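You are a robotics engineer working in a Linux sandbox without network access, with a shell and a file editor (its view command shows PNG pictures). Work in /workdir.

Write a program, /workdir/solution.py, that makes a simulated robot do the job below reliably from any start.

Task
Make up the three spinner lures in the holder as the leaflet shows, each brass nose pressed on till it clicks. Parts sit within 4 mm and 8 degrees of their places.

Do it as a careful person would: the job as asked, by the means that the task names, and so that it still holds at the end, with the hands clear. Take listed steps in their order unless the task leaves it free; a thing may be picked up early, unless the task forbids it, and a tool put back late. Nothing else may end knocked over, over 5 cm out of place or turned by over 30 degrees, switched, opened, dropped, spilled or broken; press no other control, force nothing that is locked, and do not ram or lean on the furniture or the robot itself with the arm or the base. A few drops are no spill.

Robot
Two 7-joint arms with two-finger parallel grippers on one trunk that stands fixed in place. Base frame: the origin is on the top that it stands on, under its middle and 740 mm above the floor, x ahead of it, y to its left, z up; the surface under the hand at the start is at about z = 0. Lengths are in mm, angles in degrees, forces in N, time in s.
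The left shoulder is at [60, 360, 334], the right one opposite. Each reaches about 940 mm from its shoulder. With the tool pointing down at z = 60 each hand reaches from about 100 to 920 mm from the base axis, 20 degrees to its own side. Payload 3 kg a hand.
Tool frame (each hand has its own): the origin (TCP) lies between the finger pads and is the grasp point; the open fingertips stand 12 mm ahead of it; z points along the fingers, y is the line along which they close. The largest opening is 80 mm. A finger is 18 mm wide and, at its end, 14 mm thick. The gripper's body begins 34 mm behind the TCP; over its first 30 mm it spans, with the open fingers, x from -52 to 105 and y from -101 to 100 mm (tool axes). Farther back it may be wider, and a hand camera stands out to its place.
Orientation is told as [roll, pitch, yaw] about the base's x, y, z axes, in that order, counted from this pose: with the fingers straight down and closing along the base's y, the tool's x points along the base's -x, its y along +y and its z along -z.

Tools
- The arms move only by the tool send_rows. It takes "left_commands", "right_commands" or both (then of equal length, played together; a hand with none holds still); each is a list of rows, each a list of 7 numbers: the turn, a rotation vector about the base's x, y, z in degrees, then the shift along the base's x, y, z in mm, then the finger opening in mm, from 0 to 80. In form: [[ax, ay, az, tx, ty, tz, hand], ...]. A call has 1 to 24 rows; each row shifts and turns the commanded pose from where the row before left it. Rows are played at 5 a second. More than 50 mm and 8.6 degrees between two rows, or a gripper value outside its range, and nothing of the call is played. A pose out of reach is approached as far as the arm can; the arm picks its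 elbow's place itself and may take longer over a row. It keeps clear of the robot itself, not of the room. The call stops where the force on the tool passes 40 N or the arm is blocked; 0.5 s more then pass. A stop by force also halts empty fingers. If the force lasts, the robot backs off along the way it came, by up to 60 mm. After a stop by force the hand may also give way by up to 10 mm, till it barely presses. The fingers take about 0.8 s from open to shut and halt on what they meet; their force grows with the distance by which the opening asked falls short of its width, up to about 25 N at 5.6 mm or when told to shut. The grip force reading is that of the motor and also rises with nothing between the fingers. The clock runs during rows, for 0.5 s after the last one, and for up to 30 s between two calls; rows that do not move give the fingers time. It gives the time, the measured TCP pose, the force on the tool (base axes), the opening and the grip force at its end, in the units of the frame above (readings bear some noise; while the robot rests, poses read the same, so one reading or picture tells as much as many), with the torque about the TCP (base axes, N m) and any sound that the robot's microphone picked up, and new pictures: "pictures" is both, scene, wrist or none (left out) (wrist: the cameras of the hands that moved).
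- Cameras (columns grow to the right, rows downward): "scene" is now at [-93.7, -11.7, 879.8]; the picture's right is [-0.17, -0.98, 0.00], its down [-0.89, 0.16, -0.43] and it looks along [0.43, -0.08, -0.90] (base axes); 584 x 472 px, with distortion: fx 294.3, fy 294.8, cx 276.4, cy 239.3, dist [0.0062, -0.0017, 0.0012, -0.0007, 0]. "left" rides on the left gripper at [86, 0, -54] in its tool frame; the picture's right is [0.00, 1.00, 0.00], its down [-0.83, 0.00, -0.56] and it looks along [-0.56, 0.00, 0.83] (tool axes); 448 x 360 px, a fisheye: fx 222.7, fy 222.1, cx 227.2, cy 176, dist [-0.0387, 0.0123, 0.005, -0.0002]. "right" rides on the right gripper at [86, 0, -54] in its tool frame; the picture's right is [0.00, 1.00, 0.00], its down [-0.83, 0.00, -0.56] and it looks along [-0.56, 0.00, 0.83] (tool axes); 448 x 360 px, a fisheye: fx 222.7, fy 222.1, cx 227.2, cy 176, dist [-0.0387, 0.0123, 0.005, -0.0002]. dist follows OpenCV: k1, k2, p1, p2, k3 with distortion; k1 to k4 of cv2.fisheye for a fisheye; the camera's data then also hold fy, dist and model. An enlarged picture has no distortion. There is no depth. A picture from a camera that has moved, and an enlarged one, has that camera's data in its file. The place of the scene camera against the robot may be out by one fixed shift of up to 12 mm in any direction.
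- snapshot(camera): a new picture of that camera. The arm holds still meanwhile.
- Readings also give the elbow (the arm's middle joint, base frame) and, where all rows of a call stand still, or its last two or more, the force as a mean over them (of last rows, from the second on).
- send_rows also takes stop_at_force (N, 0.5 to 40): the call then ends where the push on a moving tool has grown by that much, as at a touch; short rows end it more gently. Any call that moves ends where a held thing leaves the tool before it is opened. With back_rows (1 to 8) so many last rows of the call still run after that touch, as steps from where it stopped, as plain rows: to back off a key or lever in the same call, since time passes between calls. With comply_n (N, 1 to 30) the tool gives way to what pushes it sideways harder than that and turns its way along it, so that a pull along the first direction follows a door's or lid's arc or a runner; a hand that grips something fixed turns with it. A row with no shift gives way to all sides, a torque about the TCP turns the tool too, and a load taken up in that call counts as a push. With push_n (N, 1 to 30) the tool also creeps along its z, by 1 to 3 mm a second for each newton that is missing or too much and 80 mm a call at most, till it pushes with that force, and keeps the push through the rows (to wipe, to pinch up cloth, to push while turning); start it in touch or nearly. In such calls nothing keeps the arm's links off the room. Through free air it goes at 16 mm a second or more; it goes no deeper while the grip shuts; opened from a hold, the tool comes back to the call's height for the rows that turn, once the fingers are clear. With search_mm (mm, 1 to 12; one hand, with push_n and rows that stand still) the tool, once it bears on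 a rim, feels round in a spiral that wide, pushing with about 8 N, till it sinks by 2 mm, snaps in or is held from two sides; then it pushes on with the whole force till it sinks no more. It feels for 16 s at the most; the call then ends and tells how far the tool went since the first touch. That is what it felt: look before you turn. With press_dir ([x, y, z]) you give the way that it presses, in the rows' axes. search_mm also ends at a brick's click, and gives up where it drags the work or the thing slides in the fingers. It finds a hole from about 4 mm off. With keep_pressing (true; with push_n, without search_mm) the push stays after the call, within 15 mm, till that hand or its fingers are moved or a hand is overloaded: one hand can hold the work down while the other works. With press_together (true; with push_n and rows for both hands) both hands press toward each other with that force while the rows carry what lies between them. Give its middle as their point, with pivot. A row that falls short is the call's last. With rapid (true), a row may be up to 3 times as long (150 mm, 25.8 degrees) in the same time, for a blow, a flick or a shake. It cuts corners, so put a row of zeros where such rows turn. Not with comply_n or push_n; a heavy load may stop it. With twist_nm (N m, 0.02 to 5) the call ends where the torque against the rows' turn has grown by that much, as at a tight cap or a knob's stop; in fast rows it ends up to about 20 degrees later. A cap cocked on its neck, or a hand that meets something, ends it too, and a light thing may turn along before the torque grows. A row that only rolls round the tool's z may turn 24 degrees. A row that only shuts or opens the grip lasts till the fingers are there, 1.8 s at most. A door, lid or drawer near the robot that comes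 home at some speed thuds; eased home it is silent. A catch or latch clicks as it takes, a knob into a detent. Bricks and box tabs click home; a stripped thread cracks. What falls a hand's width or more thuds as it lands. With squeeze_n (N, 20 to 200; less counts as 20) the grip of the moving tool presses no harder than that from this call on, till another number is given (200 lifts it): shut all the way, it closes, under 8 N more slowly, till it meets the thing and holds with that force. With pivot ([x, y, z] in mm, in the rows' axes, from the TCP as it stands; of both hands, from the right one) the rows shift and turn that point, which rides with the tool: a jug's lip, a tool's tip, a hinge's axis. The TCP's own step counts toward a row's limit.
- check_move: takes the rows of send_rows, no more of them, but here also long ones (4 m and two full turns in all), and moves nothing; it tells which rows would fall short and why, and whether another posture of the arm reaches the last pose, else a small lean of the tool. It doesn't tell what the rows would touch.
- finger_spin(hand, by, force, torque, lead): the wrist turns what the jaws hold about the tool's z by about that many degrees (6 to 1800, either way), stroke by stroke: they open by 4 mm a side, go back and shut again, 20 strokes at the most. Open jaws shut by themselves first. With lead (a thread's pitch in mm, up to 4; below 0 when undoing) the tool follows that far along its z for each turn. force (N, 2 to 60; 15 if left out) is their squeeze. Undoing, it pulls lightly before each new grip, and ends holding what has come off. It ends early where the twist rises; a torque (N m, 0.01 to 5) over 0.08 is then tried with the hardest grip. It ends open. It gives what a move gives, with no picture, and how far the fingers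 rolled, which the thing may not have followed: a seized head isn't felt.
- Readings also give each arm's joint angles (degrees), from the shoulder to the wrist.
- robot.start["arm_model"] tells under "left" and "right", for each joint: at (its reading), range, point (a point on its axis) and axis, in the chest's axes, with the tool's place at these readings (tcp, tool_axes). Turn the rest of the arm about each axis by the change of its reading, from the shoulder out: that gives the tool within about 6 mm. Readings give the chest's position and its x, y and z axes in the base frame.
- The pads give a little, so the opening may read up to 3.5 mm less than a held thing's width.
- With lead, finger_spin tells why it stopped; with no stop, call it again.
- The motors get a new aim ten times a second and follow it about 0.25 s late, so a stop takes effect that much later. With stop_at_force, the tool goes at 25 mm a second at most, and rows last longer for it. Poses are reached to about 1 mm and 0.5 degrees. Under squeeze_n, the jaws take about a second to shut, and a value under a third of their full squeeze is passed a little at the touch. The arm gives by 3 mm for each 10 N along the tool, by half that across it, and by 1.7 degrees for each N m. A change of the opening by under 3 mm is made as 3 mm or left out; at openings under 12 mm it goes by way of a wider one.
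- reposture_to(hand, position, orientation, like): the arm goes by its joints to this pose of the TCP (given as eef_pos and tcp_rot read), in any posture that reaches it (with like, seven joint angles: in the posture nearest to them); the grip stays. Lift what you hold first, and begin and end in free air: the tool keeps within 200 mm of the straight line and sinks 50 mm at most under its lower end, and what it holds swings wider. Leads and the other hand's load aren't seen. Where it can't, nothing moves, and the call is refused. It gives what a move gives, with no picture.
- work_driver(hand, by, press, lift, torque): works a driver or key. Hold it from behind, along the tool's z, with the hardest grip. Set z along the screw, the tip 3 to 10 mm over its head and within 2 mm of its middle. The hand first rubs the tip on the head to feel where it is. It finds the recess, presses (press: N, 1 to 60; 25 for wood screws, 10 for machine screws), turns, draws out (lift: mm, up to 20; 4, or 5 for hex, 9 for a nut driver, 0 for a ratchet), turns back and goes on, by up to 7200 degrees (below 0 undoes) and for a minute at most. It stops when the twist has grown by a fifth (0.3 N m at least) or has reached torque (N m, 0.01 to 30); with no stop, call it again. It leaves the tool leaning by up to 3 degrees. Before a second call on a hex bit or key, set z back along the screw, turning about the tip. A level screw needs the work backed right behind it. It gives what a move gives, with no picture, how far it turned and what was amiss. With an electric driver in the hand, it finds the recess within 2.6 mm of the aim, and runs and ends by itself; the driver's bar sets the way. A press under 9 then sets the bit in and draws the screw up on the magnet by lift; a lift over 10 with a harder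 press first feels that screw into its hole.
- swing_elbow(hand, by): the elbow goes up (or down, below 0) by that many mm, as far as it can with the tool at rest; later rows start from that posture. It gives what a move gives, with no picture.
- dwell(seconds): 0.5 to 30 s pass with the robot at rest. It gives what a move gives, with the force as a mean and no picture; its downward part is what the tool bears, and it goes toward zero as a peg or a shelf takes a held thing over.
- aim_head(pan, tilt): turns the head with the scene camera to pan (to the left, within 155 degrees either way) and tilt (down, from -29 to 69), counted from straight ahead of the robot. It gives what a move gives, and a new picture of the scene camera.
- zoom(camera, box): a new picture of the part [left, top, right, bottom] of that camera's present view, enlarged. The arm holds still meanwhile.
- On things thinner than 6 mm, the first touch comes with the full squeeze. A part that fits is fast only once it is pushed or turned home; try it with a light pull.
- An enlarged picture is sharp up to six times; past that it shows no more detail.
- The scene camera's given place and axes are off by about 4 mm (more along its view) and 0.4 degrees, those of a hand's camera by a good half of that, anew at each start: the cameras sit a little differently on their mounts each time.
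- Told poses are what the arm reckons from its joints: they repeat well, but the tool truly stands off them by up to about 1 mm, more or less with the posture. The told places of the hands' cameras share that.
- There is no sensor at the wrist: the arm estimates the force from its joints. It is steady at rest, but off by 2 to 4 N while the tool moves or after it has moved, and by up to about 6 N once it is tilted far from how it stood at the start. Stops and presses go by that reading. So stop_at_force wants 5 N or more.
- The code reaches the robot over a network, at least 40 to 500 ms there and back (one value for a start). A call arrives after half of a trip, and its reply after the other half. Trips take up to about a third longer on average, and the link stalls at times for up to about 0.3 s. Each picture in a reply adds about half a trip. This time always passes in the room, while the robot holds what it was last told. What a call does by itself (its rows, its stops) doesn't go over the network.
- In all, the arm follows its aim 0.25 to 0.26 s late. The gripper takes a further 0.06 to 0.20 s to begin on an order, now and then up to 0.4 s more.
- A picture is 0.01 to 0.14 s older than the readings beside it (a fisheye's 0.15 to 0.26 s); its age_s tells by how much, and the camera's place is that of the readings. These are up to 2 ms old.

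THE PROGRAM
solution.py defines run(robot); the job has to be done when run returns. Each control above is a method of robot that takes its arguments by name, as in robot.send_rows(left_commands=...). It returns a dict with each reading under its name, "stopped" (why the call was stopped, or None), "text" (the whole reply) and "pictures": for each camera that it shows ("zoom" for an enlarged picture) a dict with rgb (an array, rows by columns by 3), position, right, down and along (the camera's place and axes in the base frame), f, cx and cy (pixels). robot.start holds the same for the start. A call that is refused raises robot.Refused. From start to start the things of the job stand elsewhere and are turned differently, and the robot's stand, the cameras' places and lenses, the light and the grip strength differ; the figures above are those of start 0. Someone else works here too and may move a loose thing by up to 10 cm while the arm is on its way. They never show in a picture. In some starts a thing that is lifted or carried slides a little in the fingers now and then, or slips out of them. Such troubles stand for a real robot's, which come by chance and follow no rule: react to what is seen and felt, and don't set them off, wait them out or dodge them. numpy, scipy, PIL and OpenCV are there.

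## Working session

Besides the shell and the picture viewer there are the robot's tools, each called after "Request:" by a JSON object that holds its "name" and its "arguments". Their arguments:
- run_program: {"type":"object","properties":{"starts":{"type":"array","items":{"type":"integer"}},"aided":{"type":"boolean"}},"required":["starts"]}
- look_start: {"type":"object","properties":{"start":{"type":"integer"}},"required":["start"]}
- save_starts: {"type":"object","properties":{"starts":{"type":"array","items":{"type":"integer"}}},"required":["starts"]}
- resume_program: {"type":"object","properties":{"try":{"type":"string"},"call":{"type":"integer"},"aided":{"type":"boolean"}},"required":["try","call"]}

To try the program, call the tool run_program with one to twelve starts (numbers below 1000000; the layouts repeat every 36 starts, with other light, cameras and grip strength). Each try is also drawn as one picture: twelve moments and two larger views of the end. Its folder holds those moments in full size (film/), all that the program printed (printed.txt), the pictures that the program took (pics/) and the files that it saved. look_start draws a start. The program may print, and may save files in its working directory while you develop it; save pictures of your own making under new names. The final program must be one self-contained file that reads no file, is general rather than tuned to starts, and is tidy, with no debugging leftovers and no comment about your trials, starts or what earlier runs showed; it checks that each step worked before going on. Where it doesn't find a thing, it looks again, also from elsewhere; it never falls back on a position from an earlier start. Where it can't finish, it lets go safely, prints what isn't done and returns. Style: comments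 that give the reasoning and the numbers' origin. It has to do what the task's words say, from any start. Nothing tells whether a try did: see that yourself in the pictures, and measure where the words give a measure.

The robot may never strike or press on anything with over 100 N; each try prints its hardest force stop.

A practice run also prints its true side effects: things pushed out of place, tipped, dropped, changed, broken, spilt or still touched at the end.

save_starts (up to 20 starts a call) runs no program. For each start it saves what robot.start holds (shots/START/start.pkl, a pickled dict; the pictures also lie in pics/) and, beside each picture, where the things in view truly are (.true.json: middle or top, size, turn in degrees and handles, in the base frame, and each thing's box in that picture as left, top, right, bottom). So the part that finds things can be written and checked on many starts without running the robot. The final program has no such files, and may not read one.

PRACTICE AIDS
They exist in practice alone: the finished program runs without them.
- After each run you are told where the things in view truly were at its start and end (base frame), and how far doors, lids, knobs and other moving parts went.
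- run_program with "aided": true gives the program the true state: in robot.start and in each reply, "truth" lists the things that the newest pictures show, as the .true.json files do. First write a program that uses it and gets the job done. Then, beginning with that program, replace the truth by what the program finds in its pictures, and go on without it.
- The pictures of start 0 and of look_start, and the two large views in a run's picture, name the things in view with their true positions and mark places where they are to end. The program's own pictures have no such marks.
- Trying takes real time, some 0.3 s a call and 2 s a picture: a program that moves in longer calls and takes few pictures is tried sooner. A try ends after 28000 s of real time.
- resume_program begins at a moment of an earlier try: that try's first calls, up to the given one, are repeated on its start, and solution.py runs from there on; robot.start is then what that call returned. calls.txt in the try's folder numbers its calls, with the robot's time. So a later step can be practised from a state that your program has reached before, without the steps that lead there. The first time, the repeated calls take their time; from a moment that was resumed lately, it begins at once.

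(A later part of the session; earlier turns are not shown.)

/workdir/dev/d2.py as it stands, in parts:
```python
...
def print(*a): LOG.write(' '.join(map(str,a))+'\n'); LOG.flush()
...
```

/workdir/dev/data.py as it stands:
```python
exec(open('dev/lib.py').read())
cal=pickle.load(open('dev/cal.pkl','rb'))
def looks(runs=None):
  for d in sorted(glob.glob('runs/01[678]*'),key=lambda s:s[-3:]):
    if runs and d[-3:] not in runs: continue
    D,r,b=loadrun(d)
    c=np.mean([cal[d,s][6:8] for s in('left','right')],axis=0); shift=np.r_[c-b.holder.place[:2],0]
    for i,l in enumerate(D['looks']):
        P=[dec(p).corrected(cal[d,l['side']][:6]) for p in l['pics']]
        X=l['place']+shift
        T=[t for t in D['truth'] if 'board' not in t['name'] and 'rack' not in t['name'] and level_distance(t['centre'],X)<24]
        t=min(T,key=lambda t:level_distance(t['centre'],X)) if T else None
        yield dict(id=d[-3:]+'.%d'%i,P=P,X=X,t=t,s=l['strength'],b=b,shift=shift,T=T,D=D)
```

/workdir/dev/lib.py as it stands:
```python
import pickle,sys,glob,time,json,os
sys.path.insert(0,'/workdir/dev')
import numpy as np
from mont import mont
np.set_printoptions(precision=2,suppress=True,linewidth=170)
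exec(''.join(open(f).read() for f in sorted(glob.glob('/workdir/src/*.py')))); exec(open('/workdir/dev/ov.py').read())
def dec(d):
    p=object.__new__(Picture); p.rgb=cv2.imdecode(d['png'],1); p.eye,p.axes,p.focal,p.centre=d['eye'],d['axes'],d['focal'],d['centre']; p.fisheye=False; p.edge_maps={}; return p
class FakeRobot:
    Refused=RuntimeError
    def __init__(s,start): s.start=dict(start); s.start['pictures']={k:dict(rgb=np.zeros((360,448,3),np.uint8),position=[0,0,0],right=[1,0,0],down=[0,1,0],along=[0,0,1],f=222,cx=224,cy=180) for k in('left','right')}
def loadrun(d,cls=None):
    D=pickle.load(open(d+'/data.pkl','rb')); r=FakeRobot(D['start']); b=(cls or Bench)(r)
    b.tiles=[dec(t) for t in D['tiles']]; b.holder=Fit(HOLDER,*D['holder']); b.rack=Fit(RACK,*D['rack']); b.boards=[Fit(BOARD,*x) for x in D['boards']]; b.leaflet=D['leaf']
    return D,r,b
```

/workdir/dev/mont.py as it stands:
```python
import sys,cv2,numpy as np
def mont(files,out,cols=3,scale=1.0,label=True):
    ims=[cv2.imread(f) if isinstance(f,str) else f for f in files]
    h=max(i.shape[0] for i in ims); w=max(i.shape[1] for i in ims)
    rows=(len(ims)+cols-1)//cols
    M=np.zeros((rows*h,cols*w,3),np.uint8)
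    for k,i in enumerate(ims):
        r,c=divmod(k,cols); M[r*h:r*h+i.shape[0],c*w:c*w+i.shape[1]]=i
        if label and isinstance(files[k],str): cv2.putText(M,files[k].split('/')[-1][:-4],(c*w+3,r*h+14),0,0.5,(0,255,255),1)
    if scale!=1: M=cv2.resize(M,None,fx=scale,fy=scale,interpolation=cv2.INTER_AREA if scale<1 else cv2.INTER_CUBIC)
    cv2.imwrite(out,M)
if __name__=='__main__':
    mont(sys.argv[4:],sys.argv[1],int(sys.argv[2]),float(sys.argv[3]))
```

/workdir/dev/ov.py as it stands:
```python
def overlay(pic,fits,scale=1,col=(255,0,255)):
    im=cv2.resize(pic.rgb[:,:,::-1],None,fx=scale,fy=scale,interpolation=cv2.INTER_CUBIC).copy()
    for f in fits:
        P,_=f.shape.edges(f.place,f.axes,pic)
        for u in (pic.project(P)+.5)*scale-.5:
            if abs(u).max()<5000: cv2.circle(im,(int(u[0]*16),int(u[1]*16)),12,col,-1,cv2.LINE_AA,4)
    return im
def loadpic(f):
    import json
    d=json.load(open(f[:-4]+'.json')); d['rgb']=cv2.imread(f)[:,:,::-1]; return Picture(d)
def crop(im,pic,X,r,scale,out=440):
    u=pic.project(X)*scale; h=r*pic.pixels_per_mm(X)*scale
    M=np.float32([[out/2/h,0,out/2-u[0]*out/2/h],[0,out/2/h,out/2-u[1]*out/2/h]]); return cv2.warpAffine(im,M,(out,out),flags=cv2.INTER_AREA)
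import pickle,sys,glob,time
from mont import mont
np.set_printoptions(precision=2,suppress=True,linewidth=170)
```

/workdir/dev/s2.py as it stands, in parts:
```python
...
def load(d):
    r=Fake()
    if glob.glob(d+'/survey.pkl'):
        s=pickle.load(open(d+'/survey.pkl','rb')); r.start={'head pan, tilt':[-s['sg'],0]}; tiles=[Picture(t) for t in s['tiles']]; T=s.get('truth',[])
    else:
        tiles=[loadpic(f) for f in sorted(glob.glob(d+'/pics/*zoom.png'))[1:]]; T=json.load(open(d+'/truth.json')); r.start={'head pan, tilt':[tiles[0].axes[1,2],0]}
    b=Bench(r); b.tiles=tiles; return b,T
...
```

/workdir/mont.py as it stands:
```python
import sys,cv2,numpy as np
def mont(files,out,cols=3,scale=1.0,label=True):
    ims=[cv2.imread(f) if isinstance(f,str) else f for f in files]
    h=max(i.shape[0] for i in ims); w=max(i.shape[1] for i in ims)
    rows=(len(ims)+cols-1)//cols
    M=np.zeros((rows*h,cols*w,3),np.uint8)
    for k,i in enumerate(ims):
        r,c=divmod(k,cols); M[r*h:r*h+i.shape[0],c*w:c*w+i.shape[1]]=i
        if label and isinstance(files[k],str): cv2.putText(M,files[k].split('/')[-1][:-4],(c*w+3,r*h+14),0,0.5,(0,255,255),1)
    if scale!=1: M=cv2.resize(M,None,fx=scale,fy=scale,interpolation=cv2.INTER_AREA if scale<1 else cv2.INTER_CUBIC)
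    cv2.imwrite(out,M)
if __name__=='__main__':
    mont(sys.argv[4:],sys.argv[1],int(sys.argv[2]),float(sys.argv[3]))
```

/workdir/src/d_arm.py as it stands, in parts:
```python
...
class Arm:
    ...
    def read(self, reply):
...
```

```bash
cd /workdir; cat runs/018_start119/log.txt; cat runs/018_start119/calls.txt | head -20; for r in 011 012 013 014; do echo "== $r"; tail -30 runs/${r}_start0/printed.txt | cut -c1-260; done
```

```text
left [335.8 187.1 479.3]
right [ 308.7 -791.2  364.6]
cal right 0 (41, (np.float64(30.0), 15, 60), array([ 26.47,   3.91,  -0.23, 157.84,  -1.76,  33.22,  -2.18]))
cal right 60 (44, (np.float64(90.0), 15, 60), array([ 29.64,   1.49,  -0.08, 162.54, -30.09,  26.68, -32.21]))
cal right 120 (46, (np.float64(180.0), -12, 60), array([  24.24,    2.1 ,    0.04,  161.11,   10.42,   28.15, -165.42]))
cal right 180 (39, (np.float64(210.0), -12, 60), array([  26.02,    2.43,    0.11,  160.44,   -1.67,   29.11, -182.33]))
  setback no clear way for the right arm (np.float64(285.0), 30, 60)
cal right 240 (62, (np.float64(300.0), 30, 90), array([  8.91,  -0.15,   0.06, 159.61,  44.68,  41.58,  29.57]))
cal right 300 (39, (np.float64(360.0), 15, 60), array([ 23.76,   3.47,  -0.28, 158.69,  11.2 ,  32.14,  13.23]))
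cal left 0 (42, (np.float64(30.0), 0, 60), array([ 64.13,  36.66,  -0.41, 104.47,   0.39,  38.86,  93.51]))
cal left 60 (43, (np.float64(120.0), -12, 60), array([  63.36,   44.12,    0.17,   88.6 ,    0.71,   59.25, -176.91]))
cal left 120 (35, (np.float64(165.0), 0, 60), array([  64.24,   36.65,   -0.52,  104.49,    0.49,   38.86, -131.55]))
cal left 180 (33, (np.float64(210.0), 0, 60), array([ 63.02,  36.65,   0.78, 104.49,  -0.74,  38.86, -85.77]))
cal left 240 (33, (np.float64(270.0), 0, 60), array([ 64.04,  36.65,  -0.31, 104.48,   0.29,  38.86, -26.42]))
cal left 300 (34, (np.float64(345.0), 0, 60), array([ 63.41,  36.66,   0.36, 104.47,  -0.34,  38.87,  48.98]))
look 0.45 [198. 155.] ('left', 33, (300, 30, 55)) 6.6
look 0.43 [274.5 176. ] ('left', 31, (270, 30, 55)) 5.9
look 0.24 [-108.   186.5] None 0.6
look 0.45 [ 22.5 290. ] ('left', 32, (270, 0, 55)) 6.0
look 0.45 [153.  312.5] ('left', 31, (300, 0, 55)) 8.2
look 0.42 [ 15.  384.5] ('left', 33, (240, 0, 55)) 8.7
look 1 [182.61 394.59] ('left', 43, (240, 0, 85)) 5.2
look 1 [189.16 446.18] ('left', 41, (240, 0, 85)) 4.7
look 0.49 [295.5 497. ] ('right', 38, (60, 0, 55)) 16.0
look 1 [195.71 497.76] ('right', 43, (60, 0, 85)) 6.4
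look 0.38 [ 58.5 518. ] ('right', 34, (60, 15, 55)) 4.0
look 0.11 [148.5 554. ] ('right', 34, (90, 0, 55)) 9.7
look 0.43 [ 99. 590.] ('right', 30, (90, 0, 55)) 4.7
look 0.22 [ 55.5 596. ] ('right', 52, (30, 0, 55)) 3.8
look 0.49 [288.  621.5] ('right', 35, (60, 15, 55)) 13.4
look 0.49 [ 49.5 626. ] ('right', 53, (0, 30, 55)) 4.6
look 0.52 [234. 776.] ('right', 32, (0, 0, 55)) 9.7
calls 152 19
1 1.9 s send_rows
2 3.8 s reposture_to
3 5.5 s reposture_to
4 7.4 s send_rows
5 9.4 s reposture_to
6 11.3 s reposture_to
7 12.7 s aim_head
8 13.1 s zoom
9 13.4 s zoom
10 13.7 s zoom
11 14.0 s zoom
12 14.3 s zoom
13 14.6 s zoom
14 14.9 s zoom
15 15.2 s zoom
16 24.3 s snapshot
17 24.6 s zoom
18 27.1 s reposture_to
19 29.0 s reposture_to
20 31.1 s reposture_to
== 011
STOP stopped in row 21 (right hand): the force on the tool changed by as much as was asked; the commanded pose now lies on the row's line, as far along as the tool got
tilt 45 expect 14.8 P [ 416.7 -501.5   14.7] err [0. 0. 0.] F [-0.6  1.1  1.6] gap 14.2 0.0 []
[-43.5  35.   15.5 125.3   4.2  64.3  14.3]
STOP stopped in row 20 (right hand): the force on the tool changed by as much as was asked; the commanded pose now lies on the row's line, as far along as the tool got
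tilt 55 expect 14.3 P [ 417.2 -501.6   15.9] err [0. 0. 0.] F [-0.7  0.4  1.1] gap 14.2 0.0 []
[-42.7  40.3  14.2 117.7   5.3  75.9  13.8]
STOP stopped in row 17 (right hand): the force on the tool changed by as much as was asked; the commanded pose now lies on the row's line, as far along as the tool got
tilt 62 expect 13.6 P [ 417.3 -503.    24.4] err [0. 0. 0.] F [-0.7  1.6  2.3] gap 14.2 0.0 []
[-42.2  43.8  13.1 112.1   6.7  85.1  13.4]
STOP stopped in row 15 (right hand): the force on the tool changed by as much as was asked; the commanded pose now lies on the row's line, as far along as the tool got
tilt 68 expect 12.8 P [ 417.2 -501.1   31.1] err [0. 0. 0.] F [-1.1  0.2  0.7] gap 14.2 0.0 []
[-41.4  46.7  12.3 107.7   7.6  92.5  13.2]
STOP stopped in row 21 (right hand): the force on the tool changed by as much as was asked; the commanded pose now lies on the row's line, as far along as the tool got
tilt -20 expect 14.4 P [ 522.7 -607.8   14.1] err [0. 0. 0.] F [ 0.5  0.4 -1.7] gap 14.2 0.1 []
[-10.2  36.6 -25.3 132.3 -58.8 -10.7  76.3]
STOP stopped in row 21 (right hand): the force on the tool changed by as much as was asked; the commanded pose now lies on the row's line, as far along as the tool got
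tilt -26 expect 14.7 P [ 522.8 -608.3   14.3] err [0. 0. 0.] F [ 0.  -0.6 -0.3] gap 14.2 0.2 []
[ -63.2   37.8   28.   126.8 -116.1   19.   114.1]
STOP stopped in row 20 (right hand): the force on the tool changed by as much as was asked; the commanded pose now lies on the row's line, as far along as the tool got
tilt -32 expect 14.9 P [ 523.6 -608.    15. ] err [0. 0. 0.] F [ 0.2 -0.3 -1.5] gap 14.2 0.0 []
[ -83.2   47.7   48.1  130.6 -127.5   35.4  113. ]
above P [ 691.8 -426.7  153.6] err [-2.7  0.3  3.6] F [ 0.   0.  -0.8] gap 30.0 0.0 []
[ 71.   77.3 -76.7 126.8 144.6  50.3  91.5]
down P [ 690.4 -427.7   19.9] err [-2.1  -0.73  4.4 ] F [ 1.5 -1.6  4.2] gap 30.0 0.1 []
grip P [ 689.9 -427.6   19.9] err [-2.6  -0.63  4.4 ] F [ 2.2 -1.3  3.7] gap 12.5 24.5 []
lift P [ 687.  -428.   173.2] err [-2.9 -0.4  3.3] F [-1.1 -0.4 -1.6] gap 12.5 24.9 []
== 012
right joints allow a turn about the tool's z of: [300.0, -30.0]
chest position: [0.0, 0.0, 334.0]
chest axes: [[1.0, 0.0, 0.0], [0.0, 1.0, 0.0], [0.0, 0.0, 1.0]]
head pan, tilt: [-10.0, 64.3]
stopped in row 11 (right hand): the force on the tool changed by as much as was asked; the commanded pose now lies on the row's line, as far along as the tool got
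   truth brass nose [147.0, -130.0, 7.0] -33.0 90 [0.0, 14.0]
rep 263.2 None (array([ 0.1, -0.1, -0.3]), array([0., 0., 0.])) [  42.4  -35.1   -6.7  169.9   -5.3   45.1 -184.3] [  41.2   -35.04   -5.15  169.93   -4.17   45.07 -185.1 ]
touch P [ 303.5 -177.4  114.8] err [ 0.2 -0.2 -0.2] F [ 0.6 -0.5  0.6] gap 0.0 19.7 []
press P [ 303.5 -177.4  114. ] err [ 0.2 -0.2  0. ] F [ 0.6 -0.4  0.9] gap 0.0 18.9 []
[]
press P [ 303.7 -177.5  113. ] err [ 0.4 -0.3  0. ] F [0.4 0.  0.6] gap 0.0 20.0 []
[]
press P [ 303.7 -177.5  112.2] err [ 0.4 -0.3  0.2] F [0.4 0.  0.9] gap 0.0 19.9 []
[]
press P [ 303.5 -177.2  111. ] err [0.2 0.  0. ] F [-0.4 -0.5  0.9] gap 0.0 19.3 []
[]
press P [ 303.8 -177.4  110. ] err [ 0.5 -0.2  0. ] F [-0.4 -0.6  0.7] gap 0.0 20.0 []
[]
press P [ 303.5 -177.4  108.7] err [ 0.2 -0.2 -0.3] F [-0.5 -0.3  0.1] gap 0.0 19.3 []
[]
press P [ 303.5 -177.3  108. ] err [ 0.2 -0.1  0. ] F [ 0.  -0.3  0. ] gap 0.0 19.1 []
[]
press P [ 303.7 -177.1  107.9] err [0.4 0.1 0.9] F [ 0.  -0.4  2.8] gap 0.0 19.5 []
[]
press P [ 304.4 -176.7  107.9] err [1.1 0.5 1.9] F [-0.2 -0.4  5.5] gap 0.0 19.2 []
[]
press P [ 304.1 -176.9  107.9] err [0.8 0.3 2.9] F [ 0.  -0.2  7.9] gap 0.0 19.1 []
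[]
   truth brass nose [569.0, -155.0, 7.0] 32.0 90 [0.0, 14.0]
   truth brass nose [147.0, -130.0, 7.0] -33.0 90 [0.0, 14.0]
== 013
   truth brass nose [300.0, -297.0, 6.0] -144.0 89 [-3.0, 15.0]
rep 199.8 None (array([ 0.4, -0.1,  0.3]), array([-0.14, -0.14,  0.1 ])) [  42.2  -35.1   -6.3  169.9   -5.4   45.2 -184.3] [  41.2   -35.04   -5.15  169.93   -4.17   45.07 -185.1 ] 30.4
touch P [ 303.3 -176.9  115.1] err [0.  0.3 0.1] F [ 0.6  0.  -0.5] gap 0.0 18.1 []
press P [ 303.4 -176.9  114.4] err [0.1 0.3 0.4] F [ 0.4 -0.1 -0.5] gap 0.0 18.0 []
[]
press P [ 303.4 -176.9  113.2] err [0.1 0.3 0.2] F [ 0.3  0.5 -0.1] gap 0.0 17.9 []
[]
press P [ 303.6 -176.9  112.2] err [0.3 0.3 0.2] F [ 0.1  0.3 -0.4] gap 0.0 17.9 []
[]
press P [ 303.5 -177.   111.1] err [0.2 0.2 0.1] F [ 0.   0.2 -0.3] gap 0.0 18.3 []
[]
press P [ 303.6 -177.   110. ] err [0.3 0.2 0. ] F [ 0.2 -0.1 -0.2] gap 0.0 18.1 []
[]
press P [ 303.5 -177.1  109.1] err [0.2 0.1 0.1] F [-0.1  0.  -0.2] gap 0.0 18.1 []
[]
press P [ 303.5 -177.1  108.3] err [0.2 0.1 0.3] F [-0.1  0.2 -0.2] gap 0.0 17.8 []
[]
press P [ 303.7 -176.9  108.1] err [0.4 0.3 1.1] F [0.  0.3 2.4] gap 0.0 18.1 []
[]
press P [ 303.6 -176.9  108. ] err [0.3 0.3 2. ] F [-0.1  0.1  5.7] gap 0.0 18.6 []
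[]
press P [ 303.9 -176.6  108. ] err [0.6 0.6 3. ] F [ 0.2 -0.2  8.1] gap 0.0 18.3 []
[]
press P [ 304.  -176.6  107.8] err [0.7 0.6 3.8] F [ 0.4 -0.3 10.5] gap 0.0 18.2 []
[]
press P [ 304.4 -176.3  107.7] err [1.1 0.9 4.7] F [ 0.3 -0.3 13.4] gap 0.0 17.6 []
[]
   truth brass nose [569.0, -155.0, 7.0] 32.0 90 [0.0, 14.0]
   truth brass nose [147.0, -130.0, 7.0] -33.0 90 [0.0, 14.0]
   truth brass nose [300.0, -297.0, 6.0] -144.0 89 [-3.0, 15.0]
== 014
press P [ 310.3 -169.8   93.3] err [0.2 0.3 0.9] F [-0.1 -2.   2.9] gap 12.5 24.9 []
[] ['stopped', 'text', 't', 'truth', 'pictures']
press P [ 310.6 -170.4   93.2] err [ 0.5 -0.3  1.8] F [-0.2 -1.6  6.5] gap 12.5 25.1 []
[] ['stopped', 'text', 't', 'truth', 'pictures']
press P [ 310.7 -169.9   93.2] err [0.6 0.2 2.8] F [-0.6 -1.9 10. ] gap 12.5 24.9 []
[] ['stopped', 'text', 't', 'truth', 'pictures']
press P [ 310.6 -170.    92.2] err [0.5 0.1 2.8] F [-0.3 -1.5  9.6] gap 12.5 25.1 ['heard: snap']
['heard: snap'] ['stopped', 'text', 't', 'heard', 'truth', 'pictures']
press P [ 311.1 -169.5   92.1] err [1.  0.6 3.7] F [-0.5 -1.7 13.1] gap 12.5 24.8 []
[] ['stopped', 'text', 't', 'truth', 'pictures']
press P [ 311.  -169.4   91.6] err [0.9 0.7 4.2] F [-0.6 -1.7 14.7] gap 12.5 25.2 []
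[] ['stopped', 'text', 't', 'truth', 'pictures']
press P [ 311.3 -169.3   90.9] err [1.2 0.8 4.5] F [-0.5 -1.7 15. ] gap 12.5 24.9 []
[] ['stopped', 'text', 't', 'truth', 'pictures']
press P [ 311.1 -169.2   89.6] err [1.  0.9 4.2] F [ 0.1 -1.9 14.7] gap 12.5 24.9 []
[] ['stopped', 'text', 't', 'truth', 'pictures']
press P [ 311.1 -169.2   89.2] err [1.  0.9 4.8] F [ 0.1 -2.  15.3] gap 12.5 24.7 []
[] ['stopped', 'text', 't', 'truth', 'pictures']
press P [ 311.1 -169.2   87.7] err [1.  0.9 4.3] F [-0.1 -2.3 15.3] gap 12.5 25.1 []
[] ['stopped', 'text', 't', 'truth', 'pictures']
press P [ 311.  -169.2   87.2] err [0.9 0.9 4.8] F [-0.3 -2.2 15.3] gap 12.5 25.4 []
[] ['stopped', 'text', 't', 'truth', 'pictures']
press P [ 310.7 -169.4   86. ] err [0.6 0.7 4.6] F [-0.5 -2.4 15.6] gap 12.5 24.9 []
[] ['stopped', 'text', 't', 'truth', 'pictures']
press P [ 310.6 -169.5   85.5] err [0.5 0.6 5.1] F [-0.7 -2.4 16.1] gap 12.5 25.4 []
[] ['stopped', 'text', 't', 'truth', 'pictures']
press P [ 310.5 -169.5   83.6] err [0.4 0.6 4.2] F [-0.4 -2.2 15.9] gap 12.5 25.0 []
[] ['stopped', 'text', 't', 'truth', 'pictures']
   truth brass nose [147.0, -130.0, 7.0] -33.0 90 [0.0, 14.0]
   truth brass nose [304.0, -177.0, 96.0] 41.0 0 [82.0, 109.0]
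```

```bash
cd /workdir; cat > dev/t11.py <<'E'
exec(open('dev/lib.py').read())
D,r,b=loadrun('runs/018_start119')
for t in b.tiles[:3]: print(t.eye,t.axes[:,2],t.centre,t.focal,t.rgb.shape)
for p in D['cal']['left'][:2]+D['looks'][0]['pics']:
    p=dec(p); print(p.eye,p.axes[:,2],p.centre,p.focal,p.rgb.shape)
print(D['truth'][0]); print(D['start'].keys())
cal=pickle.load(open('dev/cal.pkl','rb'))
ims=[]
for d in sorted(glob.glob('runs/01[678]*'),key=lambda s:s[-3:])[:12]:
    D,r,b=loadrun(d); side='left' if b.side>0 else 'right'
    P=[dec(p) for p in D['cal'][side]]
    p=min(P,key=lambda p:(p.eye-b.holder.place)@b.inward); ims.append(p.rgb[:,:,::-1].copy()); print(d,b.side,[ (t['name'][:12],t['tilt']) for t in D['truth'] if t['tilt']>3])
mont(ims,'v/m.png',4,0.8)
E
rm -f v/m.png; OMP_NUM_THREADS=1 python dev/t11.py; cat dev/t8.py | head -40
```

```text
[-99.  -35.2 882.4] [ 0.41 -0.23 -0.88] [ 367.1 -225. ] [1115.8 1115.8] (475, 584, 3)
[-99.  -35.2 882.4] [ 0.41 -0.23 -0.88] [275.6  76.8] [1271.3 1271.3] (475, 584, 3)
[-99.  -35.2 882.4] [ 0.41 -0.23 -0.88] [190.8 367.6] [1328.7 1328.7] (475, 584, 3)
[ 271.9 -263.8  137.9] [ 0.49  0.28 -0.83] [226.9 199.4] [317.5 317.5] (448, 448, 3)
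[ 400.3 -314.   118.1] [-0.36  0.62 -0.69] [225.3 198.1] [315.7 315.7] (448, 448, 3)
[215.   33.6 146. ] [ 0.04 -0.06 -1.  ] [ 42.5 163.4] [805.2 805.2] (448, 448, 3)
[263.6  61.8 145.7] [ 0.04 -0.06 -1.  ] [409.6 159.6] [801.8 801.8] (448, 448, 3)
{'name': 'yellow lure body', 'centre': [490.0, -213.0, 49.0], 'size': [14.0, 14.0, 90.0], 'yaw': -38.0, 'tilt': 0, 'foot_top_z': [4.0, 94.0]}
dict_keys(['stopped', 'text', 't', 'left_eef_pos', 'left_tcp_rot', 'left_contact_force', 'left_ft_torque', 'left_finger_gap', 'left_grasp_force', 'left_joint angles', 'left_elbow', 'right_eef_pos', 'right_tcp_rot', 'right_contact_force', 'right_ft_torque', 'right_finger_gap', 'right_grasp_force', 'right_joint angles', 'right_elbow', 'chest position', 'chest axes', 'head pan, tilt', 'truth', 'arm_model'])
runs/017_start108 1 [('brass nose', 90), ('brass nose', 90), ('brass nose', 90)]
runs/017_start109 1 [('brass nose', 90), ('brass nose', 90), ('brass nose', 90)]
runs/017_start110 -1 [('brass nose', 90), ('brass nose', 90), ('brass nose', 90)]
runs/016_start111 1 [('brass nose', 90), ('brass nose', 90), ('brass nose', 90), ('brass nose', 89)]
runs/016_start112 -1 [('silver prope', 80), ('brass nose', 90), ('brass nose', 90), ('brass nose', 90)]
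runs/017_start113 -1 [('gold propell', 180), ('brass nose', 90), ('brass nose', 90), ('brass nose', 90)]
runs/017_start114 1 [('brass nose', 90), ('brass nose', 90), ('brass nose', 90)]
runs/017_start115 1 [('big orange b', 90), ('brass nose', 90), ('brass nose', 90), ('brass nose', 89), ('small yellow', 180)]
runs/017_start116 -1 [('brass nose', 90), ('brass nose', 90), ('brass nose', 90)]
runs/017_start117 1 [('small yellow', 90), ('brass nose', 90), ('brass nose', 90), ('brass nose', 90)]
runs/017_start118 1 [('brass nose', 90), ('brass nose', 90), ('brass nose', 90)]
runs/018_start119 1 [('brass nose', 90), ('brass nose', 66), ('brass nose', 90)]
exec(open('dev/data.py').read())
runs=[str(k) for k in range(108,128)][int(sys.argv[1])::2]; out=[]
for l in looks(runs):
    b=l['b']; sh=l['shift']
    t=time.time(); F=recognise(l['P'],l['X'],[BIG_BEAD,SMALL_BEAD,PROPELLER,NOSE] if l['s']<1 else [BODY],None)
    T=[t for t in l['T'] if F and all(w in t['name'] for w in F.shape.name.split()+[F.colour]) and np.linalg.norm(F.place+F.axes@[0,0,t['size'][2]/2]-t['centre'])<5]
    ok=bool(T) and abs(min(T[0]['tilt'],180-T[0]['tilt'])-min(F.tilt,180-F.tilt))<6
    print('OK ' if ok else 'NONE' if F is None and not l['t'] else 'BAD',l['id'],'%.1f'%(time.time()-t),F and '%s %s %.2f t%.0f z%.1f'%(F.colour,F.shape.name,F.share,F.tilt,F.points[:,2].min()),l['t'] and (l['t']['name'],l['t']['tilt']),flush=True)
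```

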